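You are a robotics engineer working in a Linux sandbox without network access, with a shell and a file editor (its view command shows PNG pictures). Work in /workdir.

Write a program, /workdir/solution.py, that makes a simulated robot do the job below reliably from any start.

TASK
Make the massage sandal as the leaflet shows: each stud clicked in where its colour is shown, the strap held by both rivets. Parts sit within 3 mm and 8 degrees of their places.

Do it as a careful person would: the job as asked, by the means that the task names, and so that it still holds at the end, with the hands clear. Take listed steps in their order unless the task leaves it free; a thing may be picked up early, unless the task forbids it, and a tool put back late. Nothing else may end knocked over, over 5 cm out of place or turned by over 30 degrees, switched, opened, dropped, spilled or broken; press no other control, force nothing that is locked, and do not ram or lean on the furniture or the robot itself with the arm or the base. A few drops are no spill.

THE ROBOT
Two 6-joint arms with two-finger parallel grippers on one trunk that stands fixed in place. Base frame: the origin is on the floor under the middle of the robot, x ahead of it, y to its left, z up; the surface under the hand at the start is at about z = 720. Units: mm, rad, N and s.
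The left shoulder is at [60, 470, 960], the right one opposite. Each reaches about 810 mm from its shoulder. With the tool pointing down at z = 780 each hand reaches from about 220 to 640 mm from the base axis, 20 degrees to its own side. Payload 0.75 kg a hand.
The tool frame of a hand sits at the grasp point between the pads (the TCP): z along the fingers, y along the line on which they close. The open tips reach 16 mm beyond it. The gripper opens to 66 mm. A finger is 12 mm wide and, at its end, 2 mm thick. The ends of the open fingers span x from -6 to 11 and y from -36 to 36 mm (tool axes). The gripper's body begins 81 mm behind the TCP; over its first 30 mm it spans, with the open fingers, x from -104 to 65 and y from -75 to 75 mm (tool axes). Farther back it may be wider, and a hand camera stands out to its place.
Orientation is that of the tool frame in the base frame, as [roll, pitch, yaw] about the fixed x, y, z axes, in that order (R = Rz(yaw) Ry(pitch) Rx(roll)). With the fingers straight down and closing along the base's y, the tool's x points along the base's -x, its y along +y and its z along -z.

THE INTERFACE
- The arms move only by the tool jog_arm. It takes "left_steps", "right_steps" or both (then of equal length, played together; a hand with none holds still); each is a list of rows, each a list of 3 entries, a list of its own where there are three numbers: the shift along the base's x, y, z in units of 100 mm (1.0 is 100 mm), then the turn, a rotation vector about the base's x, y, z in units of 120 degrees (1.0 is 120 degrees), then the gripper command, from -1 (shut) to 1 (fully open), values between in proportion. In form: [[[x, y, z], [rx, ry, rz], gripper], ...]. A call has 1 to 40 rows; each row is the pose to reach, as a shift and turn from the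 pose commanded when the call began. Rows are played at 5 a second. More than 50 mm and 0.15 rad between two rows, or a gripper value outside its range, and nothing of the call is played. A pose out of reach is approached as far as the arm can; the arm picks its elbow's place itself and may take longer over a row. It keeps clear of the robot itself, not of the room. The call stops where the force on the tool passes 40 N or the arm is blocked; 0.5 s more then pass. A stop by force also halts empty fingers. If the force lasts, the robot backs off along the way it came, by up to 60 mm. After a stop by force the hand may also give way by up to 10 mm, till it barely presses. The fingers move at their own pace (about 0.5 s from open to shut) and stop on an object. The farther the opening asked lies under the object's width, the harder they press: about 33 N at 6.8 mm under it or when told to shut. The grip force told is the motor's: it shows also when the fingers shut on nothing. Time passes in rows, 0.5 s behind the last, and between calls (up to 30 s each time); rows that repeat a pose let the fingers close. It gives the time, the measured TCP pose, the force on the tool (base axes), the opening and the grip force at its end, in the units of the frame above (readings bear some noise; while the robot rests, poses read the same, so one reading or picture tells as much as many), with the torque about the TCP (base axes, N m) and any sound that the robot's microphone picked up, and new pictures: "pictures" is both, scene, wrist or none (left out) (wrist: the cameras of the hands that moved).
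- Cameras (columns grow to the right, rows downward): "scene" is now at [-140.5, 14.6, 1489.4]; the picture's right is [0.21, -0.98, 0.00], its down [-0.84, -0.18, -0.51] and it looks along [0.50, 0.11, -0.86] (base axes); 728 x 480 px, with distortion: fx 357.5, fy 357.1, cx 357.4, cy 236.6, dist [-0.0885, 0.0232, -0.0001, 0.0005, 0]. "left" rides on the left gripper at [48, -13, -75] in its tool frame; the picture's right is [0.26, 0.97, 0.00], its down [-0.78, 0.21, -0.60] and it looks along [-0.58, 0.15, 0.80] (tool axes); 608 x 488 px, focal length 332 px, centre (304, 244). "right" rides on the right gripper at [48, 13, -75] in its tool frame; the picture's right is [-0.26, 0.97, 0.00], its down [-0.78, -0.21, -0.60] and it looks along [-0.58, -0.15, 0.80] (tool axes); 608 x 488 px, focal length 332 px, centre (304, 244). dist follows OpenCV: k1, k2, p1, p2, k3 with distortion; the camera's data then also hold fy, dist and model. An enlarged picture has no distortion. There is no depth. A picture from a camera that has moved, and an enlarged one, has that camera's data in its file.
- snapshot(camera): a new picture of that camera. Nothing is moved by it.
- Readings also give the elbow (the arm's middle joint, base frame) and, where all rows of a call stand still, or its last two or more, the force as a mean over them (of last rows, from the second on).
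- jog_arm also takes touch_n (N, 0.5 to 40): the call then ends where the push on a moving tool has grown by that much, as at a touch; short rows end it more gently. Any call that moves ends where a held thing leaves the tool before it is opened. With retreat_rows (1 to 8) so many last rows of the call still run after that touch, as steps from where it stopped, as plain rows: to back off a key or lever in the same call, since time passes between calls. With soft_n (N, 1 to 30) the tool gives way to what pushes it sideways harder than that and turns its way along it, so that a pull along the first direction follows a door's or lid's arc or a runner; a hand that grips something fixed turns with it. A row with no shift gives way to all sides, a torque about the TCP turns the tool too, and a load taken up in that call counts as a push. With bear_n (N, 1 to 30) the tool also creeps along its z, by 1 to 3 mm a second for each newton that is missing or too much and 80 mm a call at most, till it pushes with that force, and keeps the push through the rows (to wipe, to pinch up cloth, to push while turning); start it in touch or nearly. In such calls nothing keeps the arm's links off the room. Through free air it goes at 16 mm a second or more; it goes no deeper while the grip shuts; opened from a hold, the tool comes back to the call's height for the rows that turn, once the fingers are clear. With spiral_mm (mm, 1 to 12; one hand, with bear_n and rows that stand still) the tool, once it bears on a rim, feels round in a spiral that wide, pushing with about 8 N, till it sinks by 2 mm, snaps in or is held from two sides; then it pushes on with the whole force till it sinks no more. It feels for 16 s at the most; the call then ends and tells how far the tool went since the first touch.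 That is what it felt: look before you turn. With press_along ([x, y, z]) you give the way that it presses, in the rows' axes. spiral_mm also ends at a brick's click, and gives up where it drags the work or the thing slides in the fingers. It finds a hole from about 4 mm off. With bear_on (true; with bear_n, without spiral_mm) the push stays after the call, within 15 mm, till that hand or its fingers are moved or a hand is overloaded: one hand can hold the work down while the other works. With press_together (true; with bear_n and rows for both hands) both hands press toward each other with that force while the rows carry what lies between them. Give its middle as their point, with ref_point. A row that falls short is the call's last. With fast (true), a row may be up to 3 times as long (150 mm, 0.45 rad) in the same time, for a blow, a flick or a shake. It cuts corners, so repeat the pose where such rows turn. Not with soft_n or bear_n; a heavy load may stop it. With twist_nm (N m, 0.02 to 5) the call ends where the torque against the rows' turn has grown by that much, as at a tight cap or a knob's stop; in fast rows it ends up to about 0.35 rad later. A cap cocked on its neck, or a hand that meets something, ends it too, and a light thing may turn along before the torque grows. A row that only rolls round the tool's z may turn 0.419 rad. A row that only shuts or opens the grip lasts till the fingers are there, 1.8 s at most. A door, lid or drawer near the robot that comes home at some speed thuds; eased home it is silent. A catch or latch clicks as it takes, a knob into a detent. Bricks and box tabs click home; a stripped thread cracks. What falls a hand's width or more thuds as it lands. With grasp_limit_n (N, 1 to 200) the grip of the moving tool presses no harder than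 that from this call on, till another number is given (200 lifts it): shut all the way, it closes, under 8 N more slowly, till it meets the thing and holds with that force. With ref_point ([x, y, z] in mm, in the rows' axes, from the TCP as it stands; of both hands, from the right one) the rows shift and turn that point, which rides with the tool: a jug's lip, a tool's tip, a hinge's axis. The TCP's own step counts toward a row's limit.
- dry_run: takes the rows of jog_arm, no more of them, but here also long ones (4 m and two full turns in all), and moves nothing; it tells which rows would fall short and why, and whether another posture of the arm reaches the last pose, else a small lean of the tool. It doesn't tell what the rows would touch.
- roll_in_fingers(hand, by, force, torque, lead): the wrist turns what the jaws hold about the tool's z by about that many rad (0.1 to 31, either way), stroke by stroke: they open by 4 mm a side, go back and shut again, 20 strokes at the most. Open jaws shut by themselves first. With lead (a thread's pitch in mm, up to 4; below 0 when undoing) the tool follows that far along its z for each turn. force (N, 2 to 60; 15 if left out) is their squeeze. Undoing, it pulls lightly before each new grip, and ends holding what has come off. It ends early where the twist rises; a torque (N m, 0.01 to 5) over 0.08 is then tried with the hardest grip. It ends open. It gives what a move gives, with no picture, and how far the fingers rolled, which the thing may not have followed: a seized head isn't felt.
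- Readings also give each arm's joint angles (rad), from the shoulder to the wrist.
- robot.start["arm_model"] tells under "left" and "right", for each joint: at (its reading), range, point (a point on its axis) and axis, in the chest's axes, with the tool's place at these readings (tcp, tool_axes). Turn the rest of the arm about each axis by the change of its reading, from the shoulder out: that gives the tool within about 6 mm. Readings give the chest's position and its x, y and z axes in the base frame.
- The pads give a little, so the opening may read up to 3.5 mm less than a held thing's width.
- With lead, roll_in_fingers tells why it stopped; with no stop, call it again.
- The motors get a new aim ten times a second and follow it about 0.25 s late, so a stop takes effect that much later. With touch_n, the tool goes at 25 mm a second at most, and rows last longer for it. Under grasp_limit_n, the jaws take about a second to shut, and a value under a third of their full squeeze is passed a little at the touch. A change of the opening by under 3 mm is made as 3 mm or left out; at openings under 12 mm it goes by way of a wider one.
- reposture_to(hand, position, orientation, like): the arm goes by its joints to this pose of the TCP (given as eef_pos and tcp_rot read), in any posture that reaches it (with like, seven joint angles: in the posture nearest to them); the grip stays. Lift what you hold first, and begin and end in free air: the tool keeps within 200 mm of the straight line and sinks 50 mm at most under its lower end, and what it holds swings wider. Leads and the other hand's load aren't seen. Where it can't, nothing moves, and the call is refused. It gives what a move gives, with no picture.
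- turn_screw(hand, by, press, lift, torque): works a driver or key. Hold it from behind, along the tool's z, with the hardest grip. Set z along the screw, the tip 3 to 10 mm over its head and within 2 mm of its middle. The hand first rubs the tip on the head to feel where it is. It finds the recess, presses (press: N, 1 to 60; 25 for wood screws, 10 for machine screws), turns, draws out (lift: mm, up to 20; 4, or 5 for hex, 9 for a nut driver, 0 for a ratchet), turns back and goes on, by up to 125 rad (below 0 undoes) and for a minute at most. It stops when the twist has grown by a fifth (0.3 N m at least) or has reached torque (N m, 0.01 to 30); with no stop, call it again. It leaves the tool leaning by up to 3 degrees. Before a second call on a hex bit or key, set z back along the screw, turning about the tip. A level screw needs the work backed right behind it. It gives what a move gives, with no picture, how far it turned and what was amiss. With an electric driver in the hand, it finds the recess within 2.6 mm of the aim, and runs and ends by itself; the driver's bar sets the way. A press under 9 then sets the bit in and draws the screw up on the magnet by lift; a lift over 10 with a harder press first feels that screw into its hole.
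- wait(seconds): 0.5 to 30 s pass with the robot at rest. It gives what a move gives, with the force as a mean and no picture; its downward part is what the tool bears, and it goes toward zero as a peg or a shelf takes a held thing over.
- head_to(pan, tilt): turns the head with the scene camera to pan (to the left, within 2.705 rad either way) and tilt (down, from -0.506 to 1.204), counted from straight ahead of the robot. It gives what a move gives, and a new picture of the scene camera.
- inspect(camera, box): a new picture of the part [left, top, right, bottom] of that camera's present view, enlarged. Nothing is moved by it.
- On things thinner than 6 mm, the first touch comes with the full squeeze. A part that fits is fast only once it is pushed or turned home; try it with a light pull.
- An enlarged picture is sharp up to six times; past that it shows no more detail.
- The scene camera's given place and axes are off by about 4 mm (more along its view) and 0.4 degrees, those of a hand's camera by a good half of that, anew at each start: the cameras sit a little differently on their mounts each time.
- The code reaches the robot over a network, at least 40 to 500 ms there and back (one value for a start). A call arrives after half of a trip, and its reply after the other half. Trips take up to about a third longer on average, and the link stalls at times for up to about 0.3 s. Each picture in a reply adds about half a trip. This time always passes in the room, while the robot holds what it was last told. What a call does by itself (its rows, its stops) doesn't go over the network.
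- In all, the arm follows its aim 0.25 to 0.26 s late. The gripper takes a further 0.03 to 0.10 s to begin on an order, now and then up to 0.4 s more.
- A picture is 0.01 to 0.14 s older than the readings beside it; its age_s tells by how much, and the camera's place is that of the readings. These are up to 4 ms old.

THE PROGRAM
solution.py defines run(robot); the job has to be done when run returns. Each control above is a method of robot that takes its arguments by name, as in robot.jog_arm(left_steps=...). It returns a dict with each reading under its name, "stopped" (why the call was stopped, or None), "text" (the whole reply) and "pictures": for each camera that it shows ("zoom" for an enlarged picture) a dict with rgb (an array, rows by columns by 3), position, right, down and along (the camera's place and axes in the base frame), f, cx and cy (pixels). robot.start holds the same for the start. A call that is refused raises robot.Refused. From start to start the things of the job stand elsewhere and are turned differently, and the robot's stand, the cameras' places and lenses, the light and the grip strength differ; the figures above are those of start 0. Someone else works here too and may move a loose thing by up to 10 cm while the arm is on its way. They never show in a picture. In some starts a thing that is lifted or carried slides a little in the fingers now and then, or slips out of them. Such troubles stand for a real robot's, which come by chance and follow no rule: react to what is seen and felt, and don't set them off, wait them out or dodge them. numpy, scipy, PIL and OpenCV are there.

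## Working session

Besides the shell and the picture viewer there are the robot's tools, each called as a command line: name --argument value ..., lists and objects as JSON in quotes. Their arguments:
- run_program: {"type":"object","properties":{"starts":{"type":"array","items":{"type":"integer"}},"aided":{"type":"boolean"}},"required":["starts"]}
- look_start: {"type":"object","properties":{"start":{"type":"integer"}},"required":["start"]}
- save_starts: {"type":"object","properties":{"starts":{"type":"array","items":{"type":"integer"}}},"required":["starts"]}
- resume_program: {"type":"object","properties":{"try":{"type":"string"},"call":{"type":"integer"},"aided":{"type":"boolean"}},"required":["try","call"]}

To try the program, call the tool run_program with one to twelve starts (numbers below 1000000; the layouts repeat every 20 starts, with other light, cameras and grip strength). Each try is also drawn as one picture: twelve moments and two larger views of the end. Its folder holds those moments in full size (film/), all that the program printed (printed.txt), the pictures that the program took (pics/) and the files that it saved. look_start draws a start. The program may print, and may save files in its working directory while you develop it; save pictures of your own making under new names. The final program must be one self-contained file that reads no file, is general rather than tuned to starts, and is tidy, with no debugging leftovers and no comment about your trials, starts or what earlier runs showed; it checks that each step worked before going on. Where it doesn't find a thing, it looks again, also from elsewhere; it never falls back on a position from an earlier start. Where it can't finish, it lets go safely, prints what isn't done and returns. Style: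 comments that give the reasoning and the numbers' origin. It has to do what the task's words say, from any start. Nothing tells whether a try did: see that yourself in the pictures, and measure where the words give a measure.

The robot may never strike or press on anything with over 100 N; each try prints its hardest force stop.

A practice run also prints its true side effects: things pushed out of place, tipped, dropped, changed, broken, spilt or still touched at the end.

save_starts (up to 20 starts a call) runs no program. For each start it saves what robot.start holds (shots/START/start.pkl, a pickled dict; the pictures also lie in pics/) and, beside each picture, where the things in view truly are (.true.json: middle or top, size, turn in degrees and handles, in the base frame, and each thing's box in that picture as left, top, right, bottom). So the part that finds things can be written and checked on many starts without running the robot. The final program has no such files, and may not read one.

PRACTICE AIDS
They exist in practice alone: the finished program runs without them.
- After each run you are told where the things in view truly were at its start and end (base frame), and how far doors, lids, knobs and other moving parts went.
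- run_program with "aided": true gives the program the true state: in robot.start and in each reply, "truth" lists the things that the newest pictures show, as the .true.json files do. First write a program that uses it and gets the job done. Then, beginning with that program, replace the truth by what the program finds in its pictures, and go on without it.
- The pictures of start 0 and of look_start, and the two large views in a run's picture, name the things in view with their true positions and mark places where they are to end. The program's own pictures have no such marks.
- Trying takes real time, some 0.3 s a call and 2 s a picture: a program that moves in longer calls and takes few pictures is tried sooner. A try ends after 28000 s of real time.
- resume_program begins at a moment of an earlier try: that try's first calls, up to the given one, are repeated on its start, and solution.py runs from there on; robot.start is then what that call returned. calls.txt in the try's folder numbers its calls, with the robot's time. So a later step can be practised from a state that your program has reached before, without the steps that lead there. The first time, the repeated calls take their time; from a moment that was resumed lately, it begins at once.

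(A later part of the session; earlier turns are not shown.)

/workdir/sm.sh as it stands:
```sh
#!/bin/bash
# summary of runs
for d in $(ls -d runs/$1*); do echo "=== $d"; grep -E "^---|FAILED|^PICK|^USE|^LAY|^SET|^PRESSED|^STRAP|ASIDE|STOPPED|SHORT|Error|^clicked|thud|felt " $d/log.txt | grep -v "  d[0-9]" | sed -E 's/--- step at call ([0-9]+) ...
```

run_program --starts '[1,22,23,25,26]' --aided true

```text
start 1: the program ran to its end; ended at 308 s after 188 calls; force stops 0; side effects: none; picture: runs/026_start1/film.png
truly, at the start (base frame, mm): wooden sandal sole middle [472.0, 0.0, 742.0], turned -90.0 degrees; black sandal strap middle [339.0, 54.0, 763.0], turned -18.0 degrees; large red massage stud middle [420.0, 210.0, 747.0], turned -90.0 degrees; medium yellow massage stud middle [370.0, 260.0, 746.0], turned -90.0 degrees; small blue massage stud middle [420.0, -210.0, 746.0], turned -90.0 degrees; large red massage stud middle [540.0, -210.0, 740.0], turned 88.0 degrees; medium yellow massage stud middle [537.0, 178.0, 738.0], turned -80.0 degrees; small blue massage stud middle [384.0, 155.0, 736.0], turned 49.0 degrees; medium yellow massage stud middle [517.0, -245.0, 738.0], turned -35.0 degrees; large red massage stud middle [488.0, 319.0, 741.0], turned 81.0 degrees; medium yellow massage stud middle [434.0, -305.0, 738.0], turned 5.0 degrees; small blue massage stud middle [420.0, 260.0, 746.0], turned -90.0 degrees; brass rivet middle [335.0, -180.0, 736.0], turned 5.0 degrees; brass rivet middle [310.0, -242.0, 736.0], turned 19.0 degrees; grey work board middle [410.0, 0.0, 732.0], turned -90.0 degrees
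truly, at the end (base frame, mm): wooden sandal sole middle [418.0, -13.0, 742.0], turned -116.0 degrees; black sandal strap middle [405.0, -34.0, 780.0], turned -116.0 degrees; large red massage stud middle [420.0, 210.0, 747.0], turned -90.0 degrees; medium yellow massage stud middle [370.0, 260.0, 746.0], turned -90.0 degrees; small blue massage stud middle [373.0, -118.0, 755.0], turned 164.0 degrees; large red massage stud middle [540.0, -210.0, 740.0], turned 88.0 degrees; medium yellow massage stud middle [537.0, 178.0, 738.0], turned -80.0 degrees; small blue massage stud middle [384.0, 155.0, 737.0], turned 49.0 degrees; medium yellow massage stud middle [517.0, -245.0, 738.0], turned -35.0 degrees; large red massage stud middle [488.0, 319.0, 741.0], turned 81.0 degrees; medium yellow massage stud middle [434.0, -305.0, 738.0], turned 5.0 degrees; small blue massage stud middle [420.0, 260.0, 746.0], turned -90.0 degrees; brass rivet middle [335.0, -180.0, 736.0], turned 5.0 degrees; brass rivet middle [310.0, -242.0, 736.0], turned 19.0 degrees

start 22: the program ran to its end; ended at 259 s after 161 calls; force stops 0; side effects: none; picture: runs/026_start22/film.png
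truly, at the start (base frame, mm): wooden sandal sole middle [471.0, 10.0, 742.0], turned -91.0 degrees; black sandal strap middle [308.0, 48.0, 763.0], turned -58.0 degrees; large red massage stud middle [397.0, 186.0, 741.0], turned -123.0 degrees; medium yellow massage stud middle [336.0, 274.0, 738.0], turned -139.0 degrees; small blue massage stud middle [415.0, -199.0, 746.0], turned -91.0 degrees; large red massage stud middle [508.0, -199.0, 741.0], turned 17.0 degrees; medium yellow massage stud middle [472.0, 220.0, 746.0], turned -91.0 degrees; small blue massage stud middle [322.0, 181.0, 736.0], turned 172.0 degrees; medium yellow massage stud middle [563.0, -219.0, 730.0], turned 25.0 degrees; large red massage stud middle [538.0, 252.0, 741.0], turned -135.0 degrees; medium yellow massage stud middle [404.0, -288.0, 738.0], turned -125.0 degrees; small blue massage stud middle [434.0, 317.0, 736.0], turned -63.0 degrees; brass rivet middle [365.0, -198.0, 743.0], turned -91.0 degrees; brass rivet middle [334.0, -216.0, 736.0], turned 134.0 degrees; grey work board middle [409.0, 11.0, 732.0], turned -91.0 degrees
truly, at the end (base frame, mm): wooden sandal sole middle [444.0, -33.0, 742.0], turned -84.0 degrees; black sandal strap middle [444.0, -57.0, 780.0], turned -84.0 degrees; large red massage stud middle [396.0, 186.0, 741.0], turned -123.0 degrees; medium yellow massage stud middle [337.0, 272.0, 738.0], turned -53.0 degrees; small blue massage stud middle [415.0, -199.0, 746.0], turned -91.0 degrees; large red massage stud middle [508.0, -199.0, 741.0], turned 17.0 degrees; medium yellow massage stud middle [454.0, 46.0, 756.0], turned -177.0 degrees; small blue massage stud middle [323.0, 184.0, 737.0], turned 81.0 degrees; medium yellow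 massage stud middle [563.0, -219.0, 730.0], turned 25.0 degrees; large red massage stud middle [537.0, 252.0, 741.0], turned -135.0 degrees; medium yellow massage stud middle [406.0, -289.0, 738.0], turned -40.0 degrees; small blue massage stud middle [437.0, 318.0, 737.0], turned 14.0 degrees; brass rivet middle [365.0, -198.0, 743.0], turned -91.0 degrees; brass rivet middle [333.0, -217.0, 736.0], turned -135.0 degrees

start 23: the program ran to its end; ended at 244 s after 153 calls; force stops 0; side effects: none; picture: runs/026_start23/film.png
truly, at the start (base frame, mm): wooden sandal sole middle [539.0, -217.0, 742.0], turned -59.0 degrees; black sandal strap middle [311.0, -166.0, 763.0], turned 83.0 degrees; large red massage stud middle [395.0, -26.0, 741.0], turned 108.0 degrees; medium yellow massage stud middle [329.0, 35.0, 738.0], turned -56.0 degrees; small blue massage stud middle [420.0, -410.0, 746.0], turned -90.0 degrees; large red massage stud middle [470.0, -410.0, 747.0], turned -90.0 degrees; medium yellow massage stud middle [470.0, 10.0, 746.0], turned -90.0 degrees; small blue massage stud middle [297.0, -29.0, 736.0], turned 19.0 degrees; medium yellow massage stud middle [509.0, -469.0, 738.0], turned 0.0 degrees; large red massage stud middle [437.0, 189.0, 730.0], turned 61.0 degrees; medium yellow massage stud middle [420.0, -460.0, 746.0], turned -90.0 degrees; small blue massage stud middle [392.0, 107.0, 736.0], turned -88.0 degrees; brass rivet middle [311.0, -443.0, 736.0], turned -60.0 degrees; brass rivet middle [315.0, -477.0, 736.0], turned 53.0 degrees; grey work board middle [410.0, -200.0, 732.0], turned -90.0 degrees; cream brush cup middle [610.0, -570.0, 768.0], turned -90.0 degrees
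truly, at the end (base frame, mm): wooden sandal sole middle [461.0, -191.0, 742.0], turned -59.0 degrees; black sandal strap middle [471.0, -212.0, 780.0], turned -59.0 degrees; large red massage stud middle [395.0, -26.0, 741.0], turned 108.0 degrees; medium yellow massage stud middle [329.0, 35.0, 738.0], turned -56.0 degrees; small blue massage stud middle [457.0, -190.0, 755.0], turned -120.0 degrees; large red massage stud middle [470.0, -410.0, 747.0], turned -90.0 degrees; medium yellow massage stud middle [470.0, 10.0, 746.0], turned -90.0 degrees; small blue massage stud middle [297.0, -28.0, 737.0], turned 19.0 degrees; medium yellow massage stud middle [509.0, -469.0, 738.0], turned 0.0 degrees; large red massage stud middle [437.0, 189.0, 730.0], turned 61.0 degrees; medium yellow massage stud middle [420.0, -460.0, 746.0], turned -90.0 degrees; small blue massage stud middle [392.0, 107.0, 737.0], turned -88.0 degrees; brass rivet middle [311.0, -443.0, 736.0], turned -60.0 degrees; brass rivet middle [315.0, -477.0, 736.0], turned 53.0 degrees

start 25: the program ran to its end; ended at 250 s after 158 calls; force stops 0; side effects: massage strap is still touched; picture: runs/026_start25/film.png
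truly, at the start (base frame, mm): wooden sandal sole middle [596.0, -133.0, 742.0], turned 70.0 degrees; black sandal strap middle [392.0, -39.0, 763.0], turned -19.0 degrees; large red massage stud middle [472.0, 100.0, 747.0], turned -91.0 degrees; medium yellow massage stud middle [362.0, 169.0, 738.0], turned -58.0 degrees; small blue massage stud middle [468.0, -320.0, 746.0], turned -91.0 degrees; large red massage stud middle [588.0, -321.0, 740.0], turned 89.0 degrees; medium yellow massage stud middle [528.0, 66.0, 738.0], turned 10.0 degrees; small blue massage stud middle [359.0, 132.0, 736.0], turned -90.0 degrees; medium yellow massage stud middle [507.0, -397.0, 737.0], turned -20.0 degrees; large red massage stud middle [549.0, 193.0, 741.0], turned 79.0 degrees; medium yellow massage stud middle [454.0, -409.0, 738.0], turned -19.0 degrees; small blue massage stud middle [478.0, 197.0, 736.0], turned 51.0 degrees; brass rivet middle [357.0, -322.0, 736.0], turned -74.0 degrees; brass rivet middle [363.0, -390.0, 736.0], turned -69.0 degrees; grey work board middle [460.0, -110.0, 732.0], turned -91.0 degrees
truly, at the end (base frame, mm): wooden sandal sole middle [425.0, -155.0, 742.0], turned 28.0 degrees; black sandal strap middle [444.0, -142.0, 822.0], turned 26.0 degrees; large red massage stud middle [472.0, 100.0, 747.0], turned -91.0 degrees; medium yellow massage stud middle [362.0, 169.0, 738.0], turned -58.0 degrees; small blue massage stud middle [365.0, -209.0, 755.0], turned -153.0 degrees; large red massage stud middle [588.0, -321.0, 740.0], turned 89.0 degrees; medium yellow massage stud middle [528.0, 66.0, 738.0], turned 10.0 degrees; small blue massage stud middle [359.0, 132.0, 737.0], turned -90.0 degrees; medium yellow massage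 stud middle [507.0, -397.0, 737.0], turned -20.0 degrees; large red massage stud middle [549.0, 193.0, 741.0], turned 79.0 degrees; medium yellow massage stud middle [454.0, -409.0, 738.0], turned -19.0 degrees; small blue massage stud middle [478.0, 197.0, 737.0], turned 51.0 degrees; brass rivet middle [357.0, -322.0, 736.0], turned -74.0 degrees; brass rivet middle [363.0, -390.0, 736.0], turned -69.0 degrees; grey work board middle [460.0, -110.0, 732.0], turned -91.0 degrees; cream brush cup middle [660.0, -470.0, 768.0], turned -90.0 degrees

start 26: the program ran to its end; ended at 335 s after 235 calls; force stops 0; side effects: none; picture: runs/026_start26/film.png
truly, at the start (base frame, mm): wooden sandal sole middle [581.0, -55.0, 742.0], turned -49.0 degrees; black sandal strap middle [340.0, -20.0, 763.0], turned -20.0 degrees; large red massage stud middle [476.0, 116.0, 741.0], turned -103.0 degrees; medium yellow massage stud middle [395.0, 252.0, 738.0], turned -125.0 degrees; small blue massage stud middle [470.0, -260.0, 746.0], turned -90.0 degrees; large red massage stud middle [565.0, -263.0, 741.0], turned -169.0 degrees; medium yellow massage stud middle [574.0, 125.0, 738.0], turned -131.0 degrees; small blue massage stud middle [365.0, 132.0, 736.0], turned -57.0 degrees; medium yellow massage stud middle [545.0, -351.0, 738.0], turned 31.0 degrees; large red massage stud middle [578.0, 187.0, 741.0], turned -81.0 degrees; medium yellow massage stud middle [470.0, -310.0, 746.0], turned -90.0 degrees; small blue massage stud middle [470.0, 210.0, 746.0], turned -90.0 degrees; brass rivet middle [420.0, -260.0, 743.0], turned -90.0 degrees; brass rivet middle [358.0, -352.0, 736.0], turned 0.0 degrees; grey work board middle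 [460.0, -50.0, 732.0], turned -90.0 degrees
truly, at the end (base frame, mm): wooden sandal sole middle [399.0, -154.0, 742.0], turned 48.0 degrees; black sandal strap middle [416.0, -137.0, 780.0], turned 48.0 degrees; large red massage stud middle [325.0, -236.0, 756.0], turned -143.0 degrees; medium yellow massage stud middle [349.0, 224.0, 738.0], turned -83.0 degrees; small blue massage stud middle [470.0, -260.0, 746.0], turned -90.0 degrees; large red massage stud middle [565.0, -263.0, 741.0], turned -169.0 degrees; medium yellow massage stud middle [576.0, 123.0, 738.0], turned -44.0 degrees; small blue massage stud middle [367.0, 133.0, 737.0], turned 28.0 degrees; medium yellow massage stud middle [547.0, -353.0, 738.0], turned -56.0 degrees; large red massage stud middle [578.0, 187.0, 741.0], turned -81.0 degrees; medium yellow massage stud middle [470.0, -310.0, 746.0], turned -90.0 degrees; brass rivet middle [420.0, -260.0, 743.0], turned -90.0 degrees; brass rivet middle [358.0, -350.0, 736.0], turned 90.0 degrees
```

```bash
cd /workdir; ./sm.sh 026
```

```text
=== runs/026_start1
@5 | PICK right blue [423.4, -208.1, 745.0] [-0.0, -0.0, -1.0] tool [-0.09, 0.33, -0.94] angle 20.0 width 13.0 26.0 | USE blue 19.62 1.82 9 0.0 | SET blue 9 True 8.93 ([477.0, -114.0, 755.0], 163.0, 0)
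@79
@108 | PICK STRAP right 1.28 [-0.19, 0.3, -0.94] | STRAP [[-0.41, -0.05, 0.28], [-0.27, -0.12, 0.48], [-0.52, -0.37, 2.59], [-0.39, -0.43, 2.79]] ([405.0, -34.0, 780.0], -116.0, 0) ([418.0, -13.0, 742. | FAILED the strap does not sit flat on the sole
@182 | TypeError: can't multiply sequence by non-int of type 'numpy.bool' | clicked {9} | 
=== runs/026_start22
@5 | PICK left yellow [464.3, 221.6, 745.0] [-0.0, -0.0, -1.0] tool [0.3, 0.17, -0.94] angle 20.0 width 16 29 | USE yellow 15.06 1.87 1 5.5 | SET yellow 1 True 10.65 ([489.0, 89.0, 756.0], -174.0, 0)
@86
@114 | PICK STRAP right 0.08 [-0.2, 0.1, -0.98] | STRAP [[-0.67, 0.01, -0.39], [-0.44, 0.03, -0.39], [-0.55, -0.5, 2.75], [-0.32, -0.48, 2.75]] ([444.0, -57.0, 780.0], -84.0, 0) ([444.0, -33.0, 742.0] | FAILED the strap does not sit flat on the sole
@155 | TypeError: can't multiply sequence by non-int of type 'numpy.bool' | clicked {1} | 
=== runs/026_start23
@5 | PICK right blue [425.4, -422.4, 745.0] [-0.0, -0.0, -1.0] tool [-0.09, 0.33, -0.94] angle 20.0 width 13.0 26.0 | USE blue 19.57 1.5 5 1.31 |     STOPPED stopped in row 5 (right hand): it sank and bears again, or is held from two sides; the commanded pose is now the measured one |   [felt 8.3 [ 1.1 -0.1]] 125.8 [541.8, -227.8, 775.2] F [-2.7, -1.6, 7.2] w 11.5 stopped in row 5 (right hand): it sank and bears again, or is held fr | SET blue 5 True 9.32 ([536.0, -217.0, 755.0], -120.0, 1)
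@81
@105 | PICK STRAP right 0.08 [-0.2, 0.1, -0.98] | STRAP [[0.45, -0.28, 0.93], [0.46, -0.27, 1.24], [0.47, -0.31, 0.24], [0.48, -0.3, 0.55]] ([471.0, -212.0, 780.0], -59.0, 0) ([461.0, -191.0, 742.0], 
@147 | TypeError: can't multiply sequence by non-int of type 'numpy.bool' | clicked {5} | 
=== runs/026_start25
@5 | PICK right blue [474.2, -321.7, 745.0] [-0.0, -0.0, -1.0] tool [0.0, 0.34, -0.94] angle 20.0 width 13.0 26.0 | USE blue 19.66 1.72 2 0.26 | SET blue 2 True 10.03 ([587.0, -213.0, 755.0], -158.0, 1)
@72
@101 | PICK STRAP right 0.39 [-0.2, 0.1, -0.98] | FAILED the strap is not where it was
@112 | PICK STRAP right 2.86 [-0.17, 0.48, -0.86] | FAILED the sole is not where it was
@135 | FAILED the sole is not where it was
@148 | FAILED the sole is not where it was | clicked {2} | 
=== runs/026_start26
@5 | PICK left red [480.7, 123.9, 739.0] [-0.0, -0.0, -1.0] tool [0.48, 0.13, -0.87] angle 30.0 width 20 33 | USE red 27.53 3.43 0 5.76 |     STOPPED stopped in row 5 (left hand): it sank and bears again, or is held from two sides; the commanded pose is now the measured one |   [felt 8.3 [-3.6  3. ]] 104.7 [510.0, 39.1, 775.1] F [0.4, -0.2, 2.8] w 18.5 stopped in row 5 (left hand): it sank and bears again, or is held from t | SET red 0 True 10.03 ([507.0, 30.0, 756.0], -154.0, 0)
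@73 | FAILED the holes of the sole are not in sight
@94 | FAILED the holes of the sole are not in sight
@129 | FAILED the holes of the sole are not in sight
@151
@187 | PICK STRAP right 0.09 [-0.2, 0.1, -0.98] | STRAP [[-0.25, 0.93, 0.84], [-0.17, 0.86, 1.16], [-0.42, 0.74, 0.27], [-0.34, 0.66, 0.59]] ([416.0, -137.0, 780.0], 48.0, 0) ([399.0, -154.0, 742.0], 
@229 | TypeError: can't multiply sequence by non-int of type 'numpy.bool' | clicked {0} | 
```

```bash
cd /workdir && wc -l src/*.py && ls && ls runs | tail -20 && cat mk.sh sm.sh rs.sh exp/full.py exp/early.py
```

```text
    85 src/a_geom.py
   111 src/a_kit.py
   496 src/b_vision.py
   350 src/c_arm.py
   344 src/d_world.py
   377 src/e_plan.py
   420 src/f_skills.py
   171 src/g_main.py
    61 src/z_dev.py
  2415 total
__pycache__
dev.py
ed.py
exp
lay.py
lib.py
m.py
mk.sh
mont.py
pics
rs.sh
runs
shots
sm.sh
solution.py
src
src_old
start0
t_b1.py
t_b2.py
t_body.py
t_cl.py
t_fing.py
t_id.py
t_id2.py
t_id3.py
t_kp.py
t_out.py
t_plan.py
t_plan2.py
t_plan3.py
t_plan4.py
t_pnp.py
t_prof.py
t_s1.py
t_s10.py
t_s11.py
t_s12.py
t_s2.py
t_s3.py
t_s4.py
t_s5.py
t_s6.py
t_s7.py
t_s8.py
t_s9.py
t_strap.py
t_w2.py
t_world.py
v
019_start20
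019_start25
019_start28
019_start35
019_start37
019_start39
020_start1
021_start1
022_start1
023_start1
023_start22
023_start23
023_start24
024_start1
025_start1
026_start1
026_start22
026_start23
026_start25
026_start26
#!/bin/bash
# usage: mk.sh extra.py ...   (dev build)
cd /workdir; cat $(ls src/[a-m]_*.py) src/z_dev.py "$@" > solution.py; python3 -m py_compile solution.py
#!/bin/bash
# summary of runs
for d in $(ls -d runs/$1*); do echo "=== $d"; grep -E "^---|FAILED|^PICK|^USE|^LAY|^SET|^PRESSED|^STRAP|ASIDE|STOPPED|SHORT|Error|^clicked|thud|felt " $d/log.txt | grep -v "  d[0-9]" | sed -E 's/--- step at call ([0-9]+) t ([0-9]+).*/@\1/' | cut -c1-${2:-150} | tr '\n' '~' | sed 's/~@/\n@/g; s/~/ | /g'; echo; done
#!/bin/bash
# usage: rs.sh run call steps [extra.py]  -> dev build that resumes from that checkpoint
cd /workdir; d=$(ls -d runs/*$1* | tail -1)
echo "RESUME = '$(base64 -w0 $d/ck$2.pkl)'
STEPS = $3" > exp/_r.py; ./mk.sh exp/_r.py $4; echo $d
STEPS = 50
STEPS = 14
World.studs_in = lambda self: len(self.clicked) >= 1
```

```bash
cd /workdir && cat src/f_skills.py
```

```text
# ---------------------------------------------------------------- skills
class Hands:
    """What the arms can do with the kit. A skill that does not work raises Failed."""

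    def __init__(self, robot):
        self.link = Link(robot)
        self.arms = [Arm(self.link, name) for name in ('left', 'right')]
        self.world = World(self.link)
        self.failures = 0       # since the last step that worked

    def planner(self, *without):
        for arm in self.arms:
            arm.forget_correction()
        return Planner(self.world, self.arms, without, self.failures)

    # -------------------------------------------------------- getting about
    def park(self, arm):
        """Beside its own shoulder a hand hides nothing from the scene camera or the other hand."""
        if not arm.parked:
            goal = arm.inverse(np.array([230.0, 640 * arm.side, 1000]), lean(0.8 * arm.side, 0))
            arm.follow([goal] if self.world.sole is None else self.planner().route(arm, goal))
            arm.parked = True

    def travel(self, arm, position, axes, planner):
        for other in self.arms:
            if other is not arm:
                self.park(other)
        arm.forget_correction()
        arm.follow(planner.route(arm, arm.joints_for(position, axes)))
        log('    arrived', arm.name, arm.pose()[0] - position, np.degrees(turn_vector(arm.pose()[1] @ axes.T)))  #DEV
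        if norm(arm.pose()[0] - position) > 10:
            arm.line(position, axes)

    def retreat(self):
        """After a failure: lets go of what is not to be carried, and rises."""
        for arm in self.arms:
            if not arm.parked:
                if not arm.kind and arm.opening == 0:
                    arm.let_go(4)
                if arm.pose()[0][2] < SOLE + 130:
                    arm.rise(45)

    # -------------------------------------------------------- looking with a hand
    def blob_of(self, arm, part):
        """The patch in the hand's camera that is nearest to where a part should be."""
        point, width = part.middle, 110
        for _ in range(2):
            view = arm.look_at(point, width)
            blobs = find_blobs(view, part.kind, view.scale(point), arm.fingers())
            if not blobs:
                dump('noblob', view)  #DEV
                width = 170
                continue
            blob = min(blobs, key=lambda b: norm(b.middle - view.project(point)))
            if view.inside(blob.rim, 3).all():
                return blob
            point = view.origin + view.ray(blob.middle) * view.depth(point)
        raise Failed('a %s part is not where it was' % part.kind)

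    def examine(self, part):
        """Looks at a part from above to learn what it is and how it rests."""
        world, planner = self.world, self.planner()
        cost, arm, position, axes = planner.viewpoint(part.middle, 100, [a for a in self.arms if not a.kind])
        if cost == np.inf:
            raise Failed('a %s part is out of reach' % part.kind)
        arm.opening = 40
        self.travel(arm, position, axes, planner)
        blob = self.blob_of(arm, part)
        # Seen from straight above, brass may be as bright as plastic; then size and shape decide.
        fits = [(*blob.identify(kind, resting_axes(), blob.view.depth(part.middle), 20), kind)
                for kind in SHAPES if TINTS[kind] == TINTS[part.kind]]
        flaw, centre, axis, part.kind = min(fits, key=lambda fit: fit[0] + 0.3 * (fit[3] != blob.kind(part.kind)))
        log('    kinds', [(f[3], round(float(f[0]), 2)) for f in fits], blob.kind(part.kind))  #DEV
        dump('examine %s %.2f' % (part.kind, flaw), blob.view, part.shape.at(centre, axis))  #DEV
        if flaw > 2.5:
            raise Failed('what looked like a %s part is none' % part.kind)
        if abs(axis[2]) > 0.95 or abs(axis[2]) < 0.2:
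            axis = unit(axis * ((0, 0, 1) if abs(axis[2]) > 0.5 else (1, 1, 0)))
        level = world.level_under(part.middle, blob.on_wood())
        sunk = level > BOARD and axis[2] == -1
        part.rest(axis, level, part.shape.stem * sunk)
        log('examine', part.kind, flaw, part.centre, axis, level, 'seen-off', centre - part.centre, truth(self.link, part.kind, part.centre))  #DEV
        for k in world.open_holes(part.kind) if sunk else ():
            if norm((world.on_sole(HOLES[k]) - part.centre)[:2]) < 8 and (k in STUDS or world.strap_seated):
                world.parts.remove(part)
                world.filled.add(k)

    def sight_part(self, arm, part, first):
        """Corrects the arm's pose by a part, and the part's heading by what is seen."""
        shape, centre, axis = part.shape, part.centre, part.axis
        if first:
            blob = self.blob_of(arm, part)
            view, centre = blob.view, blob.align(shape, axis, blob.view.depth(part.middle), 12)
            centre, axis = blob.fit(shape, centre, axis, 4, 0.06)
        else:
            view = arm.look_at(part.middle, 55)
        (centre, axes), shown, good = trace([view], shape.pieces, (centre, axes_along(axis)), centre,
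                                            np.r_[np.full(3, 4 if first else 1.5), 0.04, 0.04, 1e-3],
                                            arm.fingers(), (2.5, 1.5, 0.8, 0.4, 0.3))
        dump('part', view, arm.fingers())  #DEV
        log('    part', centre - part.centre, axes[:, 2], shown, good)  #DEV
        if shown.sum() < 30 and not first:      # the fingers hide it
            return
        if good.sum() < max(0.25 * shown.sum(), 15):
            raise Failed('the %s part does not look as it should' % part.kind)
        arm.correct(centre - axes[:, 2] * 4, part.centre - part.axis * 4)
        if abs(part.axis[2]) < 0.95:
            part.axis = rz(azimuth_of(axes[:, 2]) - azimuth_of(part.axis)) @ part.axis

    def sight_held(self, arm, view=None):
        """Finds how a part sits in the fingers. They centre it, but it may slide and swing."""
        shape, (centre, axes) = SHAPES[arm.kind], arm.held()
        view = view or arm.look_at(centre + axes[:, 2] * 2, 50)
        tool = arm.pose()[1]
        near = arm.fingers([-arm.side])
        fits = []
        for swing in (0, 0.25, -0.25, 0.5, -0.5):
            angle = hold_angle(tool, axes[:, 2]) + swing
            middle = arm.place_of((arm.load[0] - arm.load[1][:, 2] * 5) * (1, 0, 1))
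            start = tool @ ry(angle)
            fits.append(trace([view], shape.pieces, (middle + start[:, 2] * 5, start), middle,
                              (1.5, 0.3, 1.5, 0.025, 0.12, 1e-3), near, (2.5, 1.5, 0.8, 0.4, 0.3)))
            pose, shown, good = max(fits, key=lambda f: f[2].sum())
            if good.sum() > 0.6 * shown.sum():
                break
        arm.set_held(pose)
        dump('held', view, near)  #DEV
        log('    held', arm.load[0], np.degrees(hold_angle(tool, pose[1][:, 2])), arm.load[1][1, 2], shown, good, len(fits))  #DEV
        if good.sum() < 0.25 * shown.sum():
            raise Failed('the %s part in the hand does not look as it should' % arm.kind)

    def sight_sole(self, arm, local, first, close=None):
        """Corrects the arm's pose by the holes and studs round a point of the sole."""
        world, point, view = self.world, self.world.on_sole(local), arm.look()
        marks, pieces = world.marks()
        hidden = arm.fingers() + [piece.at(*arm.held()) for piece in pieces_of(arm.kind)]
        pose, spread = world.sole, (1.5, 1.5, 1.5, 0.015, 0.015, 0.015)
        if first:
            spots = find_spots(view, 2 * int(7 * view.scale(point)) + 1, hidden)
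            pose, seen = match_spots(view, spots, marks, pose, point, (8, 8, 8, 0.05, 0.05, 0.05))
            log('    spots', len(spots), seen)  #DEV
            if len(seen) < 3:
                dump('nosole', view, dots=spots)  #DEV
                raise Failed('the sole is not where it was')
        pose, shown, good = trace([view] + [close] * bool(close), pieces, pose, pose[0] + pose[1] @ local, spread,
                                  hidden, (2, 1.2, 0.6, 0.4))
        dump('sole', view, hidden[:2])  #DEV
        log('    sole', pose[0] + pose[1] @ local - point, np.degrees(turn_vector(pose[1] @ world.sole[1].T)), shown.sum(), good.sum())  #DEV
        if good.sum() < max(0.3 * shown.sum(), 25):
            raise Failed('the sole does not look as it should')
        arm.correct(pose[0] + pose[1] @ local, point, world.sole[1] @ pose[1].T)

    def come_over_sole(self, arm, local, position, axes, planner):
        """Goes to hover over a pose of the tool, by way of a place that has a good view of the sole."""
        lookout, above = planner.lookout(arm, position, axes), planner.ground.hover(arm, position, axes, arm.width)
        self.travel(arm, lookout, axes, planner)
        self.sight_sole(arm, local, True)
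        if norm(lookout - above) > 10:
            arm.line(np.r_[above[:2], max(above[2], lookout[2])], axes)

    # -------------------------------------------------------- studs and rivets
    def grip(self, part, grasp, planner):
        """Comes down over a part, looking as it goes, and shuts the fingers on it."""
        arm, axes, point, planned = grasp.arm, grasp.axes, grasp.point, part.axis
        arm.opening = grasp.opening
        self.travel(arm, planner.ground.hover(arm, part.centre - axes @ point, axes, arm.opening), axes, planner)
        self.sight_part(arm, part, True)
        for height in (14, 0, 0, 0):
            aligned = rz(azimuth_of(part.axis) - azimuth_of(planned)) @ axes
            arm.bring(point, part.centre + UP * height, aligned, 3 if height else 0.8, pace=15)
            self.sight_part(arm, part, False)
            miss = aligned.T @ (part.centre - arm.place_of(point))
            log('    grip miss', miss)  #DEV
            if norm(miss * (1, 0.5, 0.8)) < 1.1:
                break
        if norm(miss * (1, 0.5, 0.8)) > 3:
            raise Failed('the fingers do not get round a %s part' % part.kind)
        arm.set_held((part.centre, axes_along(part.axis)))
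        arm.set_opening(0)
        arm.width = arm.read('grip_width')
        state(arm, 'shut')  #DEV
        # The pads give, so the opening reads up to 3.5 mm less than the part is wide.
        if not -4 < arm.width - grasp.width < 1.5:
            raise Failed('the fingers missed a %s part' % part.kind)

    def pick(self, part, grasp):
        arm = grasp.arm
        try:
            self.grip(part, grasp, self.planner(part))
        finally:
            self.world.parts.remove(part)       # whatever came of it, it may have moved
        arm.kind = part.kind
        arm.rise(45)
        if held_to_set_in(arm):
            self.sight_held(arm)

    def lay(self, arm, position, axes):
        """Lays the part in the hand down on the board."""
        self.travel(arm, position + UP * 45, axes, self.planner())
        arm.bring(np.zeros(3), position + UP * 8, axes, 3, pace=15)
        arm.bear(3, 2.4)
        state(arm, 'laid %.1f' % (arm.pose()[0] - position)[2])  #DEV
        arm.let_go(4)
        arm.rise(45)

    def set_in(self, arm, k, azimuth):
        """Puts the part in the hand into hole k and presses it home."""
        world, shape, planner = self.world, SHAPES[arm.kind], self.planner()
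        mouth, clicks = world.on_sole(world.seat(k)), self.link.clicks

        def tip():
            return arm.load[0] + arm.load[1][:, 2] * shape.stem

        def upright():
            axes = lean(azimuth, hold_angle(np.eye(3), arm.load[1][:, 2]))
            return turn_onto(axes @ arm.load[1][:, 2], -UP) @ axes

        def sight(height):
            close = arm.look_at(mouth + UP * (height / 2 + 5), 50 + height)
            self.sight_held(arm, close)
            self.sight_sole(arm, world.seat(k), False, close)
            dump('close', close)  #DEV
            log('    tip', arm.place_of(tip()) - mouth, arm.held()[1][:, 2])  #DEV
            return norm((arm.place_of(tip()) - mouth)[:2])

        def depth():
            return mouth[2] - arm.place_of(tip())[2]

        self.come_over_sole(arm, world.seat(k), mouth - upright() @ tip(), upright(), planner)
        for _ in range(3):
            arm.bring(tip(), mouth + UP * 13, upright(), 3, pace=15)
            sight(13)
            for _ in range(3):
                arm.bring(tip(), mouth + UP * 3, upright(), 0.6, pace=8)
                if sight(3) < 0.9:
                    break
            for _ in range(2):
                arm.line(arm.pose()[0] + mouth - UP * 4.5 - arm.place_of(tip()), pace=3)
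                state(arm, 'stroke %.1f %s' % (depth(), np.round(arm.place_of(tip()) - mouth, 1)[:2]))  #DEV
                if depth() > -0.5:      # else friction held it back before it touched
                    break
            if depth() < 3:
                arm.bear(3, 1.2)
                state(arm, 'bear %.1f' % depth())  #DEV
            if depth() < 3:
                dump('before', arm.look_at(mouth, 50))  #DEV
                arm.feel()
                state(arm, 'felt %.1f %s' % (depth(), np.round(arm.place_of(tip()) - mouth, 1)[:2]))  #DEV
                dump('felt', arm.look_at(mouth, 50))  #DEV
            if depth() > 3:
                break
            dump('missed', arm.look_at(mouth, 50))  #DEV
        else:
            raise Failed('the %s part does not go into its hole' % arm.kind)
        kind, arm.kind = arm.kind, None         # from here on it stays in the sole
        world.filled.add(k)
        if depth() < shape.stem - 2.5:
            arm.line(arm.pose()[0] - UP * (shape.stem - 1.5 - depth()), pace=3)
        arm.bear(3, 0.8)
        state(arm, 'seated %.1f' % depth())  #DEV
        # The head slides in the fingers at about 22 N, which reads as 26.
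        if self.link.clicks > clicks or arm.press(26):
            world.clicked.add(k)
        log('SET', kind, k, k in world.clicked, depth(), truth(self.link, kind, mouth))  #DEV
        arm.let_go(3)
        arm.rise(45)

    def press_home(self, k):
        """Presses on the dome of a part that stands in hole k, with the fingers shut."""
        world, planner = self.world, self.planner(k)
        local = world.seat(k) + UP * (SHAPES[KINDS[k]].height + 1)
        top = world.on_sole(local)
        cost, arm, point, axes = planner.pressing(top)
        if cost == np.inf:
            raise Failed('a %s part cannot be pressed home' % KINDS[k])
        arm.opening = arm.width = 0
        self.come_over_sole(arm, local, top - axes @ point, axes, planner)
        for height in (14, 3):
            arm.bring(point, top + UP * height, axes, height / 4, pace=15)
            self.sight_sole(arm, local, False, arm.look_at(top, 60))
        arm.bring(point, top + UP * 2, axes, 0.8, pace=8)
        clicks = self.link.clicks
        arm.bear(3, 1.2)
        state(arm, 'dome %.1f' % (arm.place_of(point) - top)[2])  #DEV
        # Push fits take up to 25 N; a call stops by itself at 40 N.
        if self.link.clicks > clicks or arm.press(36):
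            world.clicked.add(k)
        log('PRESSED', k, k in world.clicked, truth(self.link, KINDS[k], top))  #DEV
        arm.rise(45)
        if k not in world.clicked:
            raise Failed('a %s part did not click' % KINDS[k])

    def tow(self, k, grasp, pulls):
        """Draws the sole along by the stud in hole k, and looks after each pull how it has followed."""
        world, arm = self.world, grasp.arm
        self.grip(world.seated_part(k), grasp, self.planner(k))
        heights, level = world.heights(['sole']), arm.pose()[0][2]
        for _ in range(8):
            pulls = [pull for pull in pulls if abs(pull) > 4]
            if not pulls:
                break
            pull = pulls[0] * min(1, 70 / abs(pulls[0]))
            arm.line(np.r_[arm.pose()[0][:2] + (pull.real, pull.imag), level - 1], pace=8)
            state(arm, 'pulled %s' % np.round(pulls))  #DEV
            # The hand hides much of the sole, but it tells where the stud is. A pull turns the sole by 0.6 rad at most.
            world.fit_sole(HOLES[k], np.r_[arm.held()[0][:2], SOLE], azimuth_of(world.sole[1][:, 0]) + np.arange(-0.6, 0.7, 0.3))
            guess = [pull for pull in [pulls[0] - pull] + pulls[1:] if abs(pull) > 4]
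            gain, pulls = plan_tow(world, self.arms, k, grasp, heights, (guess + [0] * 3)[:3])
            if gain < 0.5:
                break
        if arm.pose()[0][2] > level + 2:        # it has lifted this end of the sole
            arm.bear(2, 1.2)
        arm.let_go(4)
        arm.rise(45)

    # -------------------------------------------------------- the strap
    def sight_strap(self, arm, pose, first):
        """The strap's pose as the hand's camera sees it."""
        view = arm.look_at(pose[0] + pose[1] @ STRAP_MIDDLE, 190 if first else 140)
        spread = np.array((9, 9, 9, 0.08, 0.08, 0.1) if first else (3, 3, 3, 0.06, 0.04, 0.04))
        # The search settles in the wrong place now and then, so it begins from several poses.
        pivot = pose[0] + pose[1] @ (np.mean(BAND), 0, 25)
        poses = [shifted(pose, pivot, spread * x) for x in np.r_[np.zeros((1, 6)), np.eye(6)[2:4], -np.eye(6)[2:4]] * 0.6]
        if first:       # the scene camera may have taken front for back
            poses += [shifted(p, pivot, np.array([0, 0, 0, 0, 0, np.pi])) for p in poses]
        seen, score = max((match_stitches(view, p, spread, arm.fingers()) for p in poses), key=lambda m: m[1])
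        dump('strap %.0f' % score, view, arm.fingers())  #DEV
        log('    strap', score, seen[0] + seen[1] @ STRAP_MIDDLE - pose[0] - pose[1] @ STRAP_MIDDLE, np.degrees(turn_vector(pose[1].T @ seen[1])))  #DEV
        if score < 11:
            raise Failed('the strap is not where it was')
        return seen

    def pick_strap(self, arm, load):
        world, planner = self.world, self.planner('strap')
        arm.opening = FULL_OPENING
        position, axes = tool_for(world.strap, load)
        self.travel(arm, position + UP * 50, axes, planner)
        for height in (18, 0, None):
            seen = self.sight_strap(arm, world.strap, height == 18)
            middle = world.strap[0] + world.strap[1] @ STRAP_MIDDLE
            arm.correct(seen[0] + seen[1] @ STRAP_MIDDLE, middle)
            flipped = seen[1][:, 0] @ world.strap[1][:, 0] < 0
            world.strap = middle - seen[1] @ STRAP_MIDDLE, seen[1]
            if flipped:
                raise Failed('the strap stands the other way round')
            position, axes = tool_for(world.strap, load)
            if height is not None:
                arm.bring(np.zeros(3), position + UP * height, axes, 4 if height else 2, pace=15)
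        arm.set_held(world.strap)
        arm.set_opening(0)
        arm.width = arm.read('grip_width')
        state(arm, 'shut')  #DEV
        if not -5 < arm.width - np.ptp(BAND) < 3:
            raise Failed('the fingers missed the strap')
        arm.kind = 'strap'
        arm.rise(25)
        arm.set_held(self.sight_strap(arm, arm.held(), False))
        log('    load', arm.load[0] - load[0], np.degrees(turn_vector(load[1].T @ arm.load[1])))  #DEV

    def put_strap(self, arm, pose):
        """Stands the strap on the table."""
        position, axes = tool_for(pose, arm.load)
        self.travel(arm, position + UP * 40, axes, self.planner('strap'))
        arm.bring(np.zeros(3), position + UP * 6, axes, 3, pace=15)
        arm.bear(3, 2)
        state(arm, 'stood')  #DEV
        self.world.strap = arm.held()
        arm.let_go(8)
        arm.rise(45)

    def seat_strap(self, arm):
        """Sets the strap's four pegs into their holes."""
        world, planner = self.world, self.planner('strap')
        middle = HOLES[PEGS].mean(0)

        def tips():
            position, axes = arm.held()
            return position + (HOLES[PEGS] - UP * PEG) @ axes.T - world.on_sole(HOLES[PEGS])

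        def bring(height, tolerance):
            arm.bring(arm.load[0] + arm.load[1] @ middle, world.on_sole(middle) + UP * (PEG + height),
                      tool_for(world.sole, arm.load)[1], tolerance, pace=10)
            arm.set_held(self.sight_strap(arm, arm.held(), False))
            self.sight_sole(arm, middle, False)
            log('    tips', tips())  #DEV

        position, axes = tool_for(world.sole, arm.load)
        self.travel(arm, position + UP * 45, axes, planner)
        self.sight_sole(arm, middle, True)
        for _ in range(4):
            bring(14, 3)
            for _ in range(4):
                bring(4, 0.7)
                if norm(tips()[:, :2]).max() < 1.1:
                    break
            arm.line(arm.pose()[0] - UP * 5 - tips().mean(0), pace=3)
            state(arm, 'stroke %s' % np.round(tips()[:, 2], 1))  #DEV
            arm.bear(4, 1.6)
            state(arm, 'bear %s' % np.round(tips()[:, 2], 1))  #DEV
            arm.set_held(self.sight_strap(arm, arm.held(), False))
            self.sight_sole(arm, middle, False)
            log('    tips', tips())  #DEV
            if tips()[:, 2].max() < -2.5:
                break
        else:
            raise Failed('the pegs of the strap do not go into their holes')
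        arm.kind = None
        arm.press(18)
        arm.let_go(8)
        arm.rise(15)
        self.sight_sole(arm, middle, False)
        seen = self.sight_strap(arm, world.sole, False)
        off = seen[0] + HOLES[PEGS] @ seen[1].T - world.on_sole(HOLES[PEGS])
        log('STRAP', off, truth(self.link, 'strap', seen[0]), truth(self.link, 'sole', seen[0]))  #DEV
        world.strap_seated = norm(off).max() < 2.5
        arm.rise(35)
        if not world.strap_seated:
            raise Failed('the strap does not sit flat on the sole')
```

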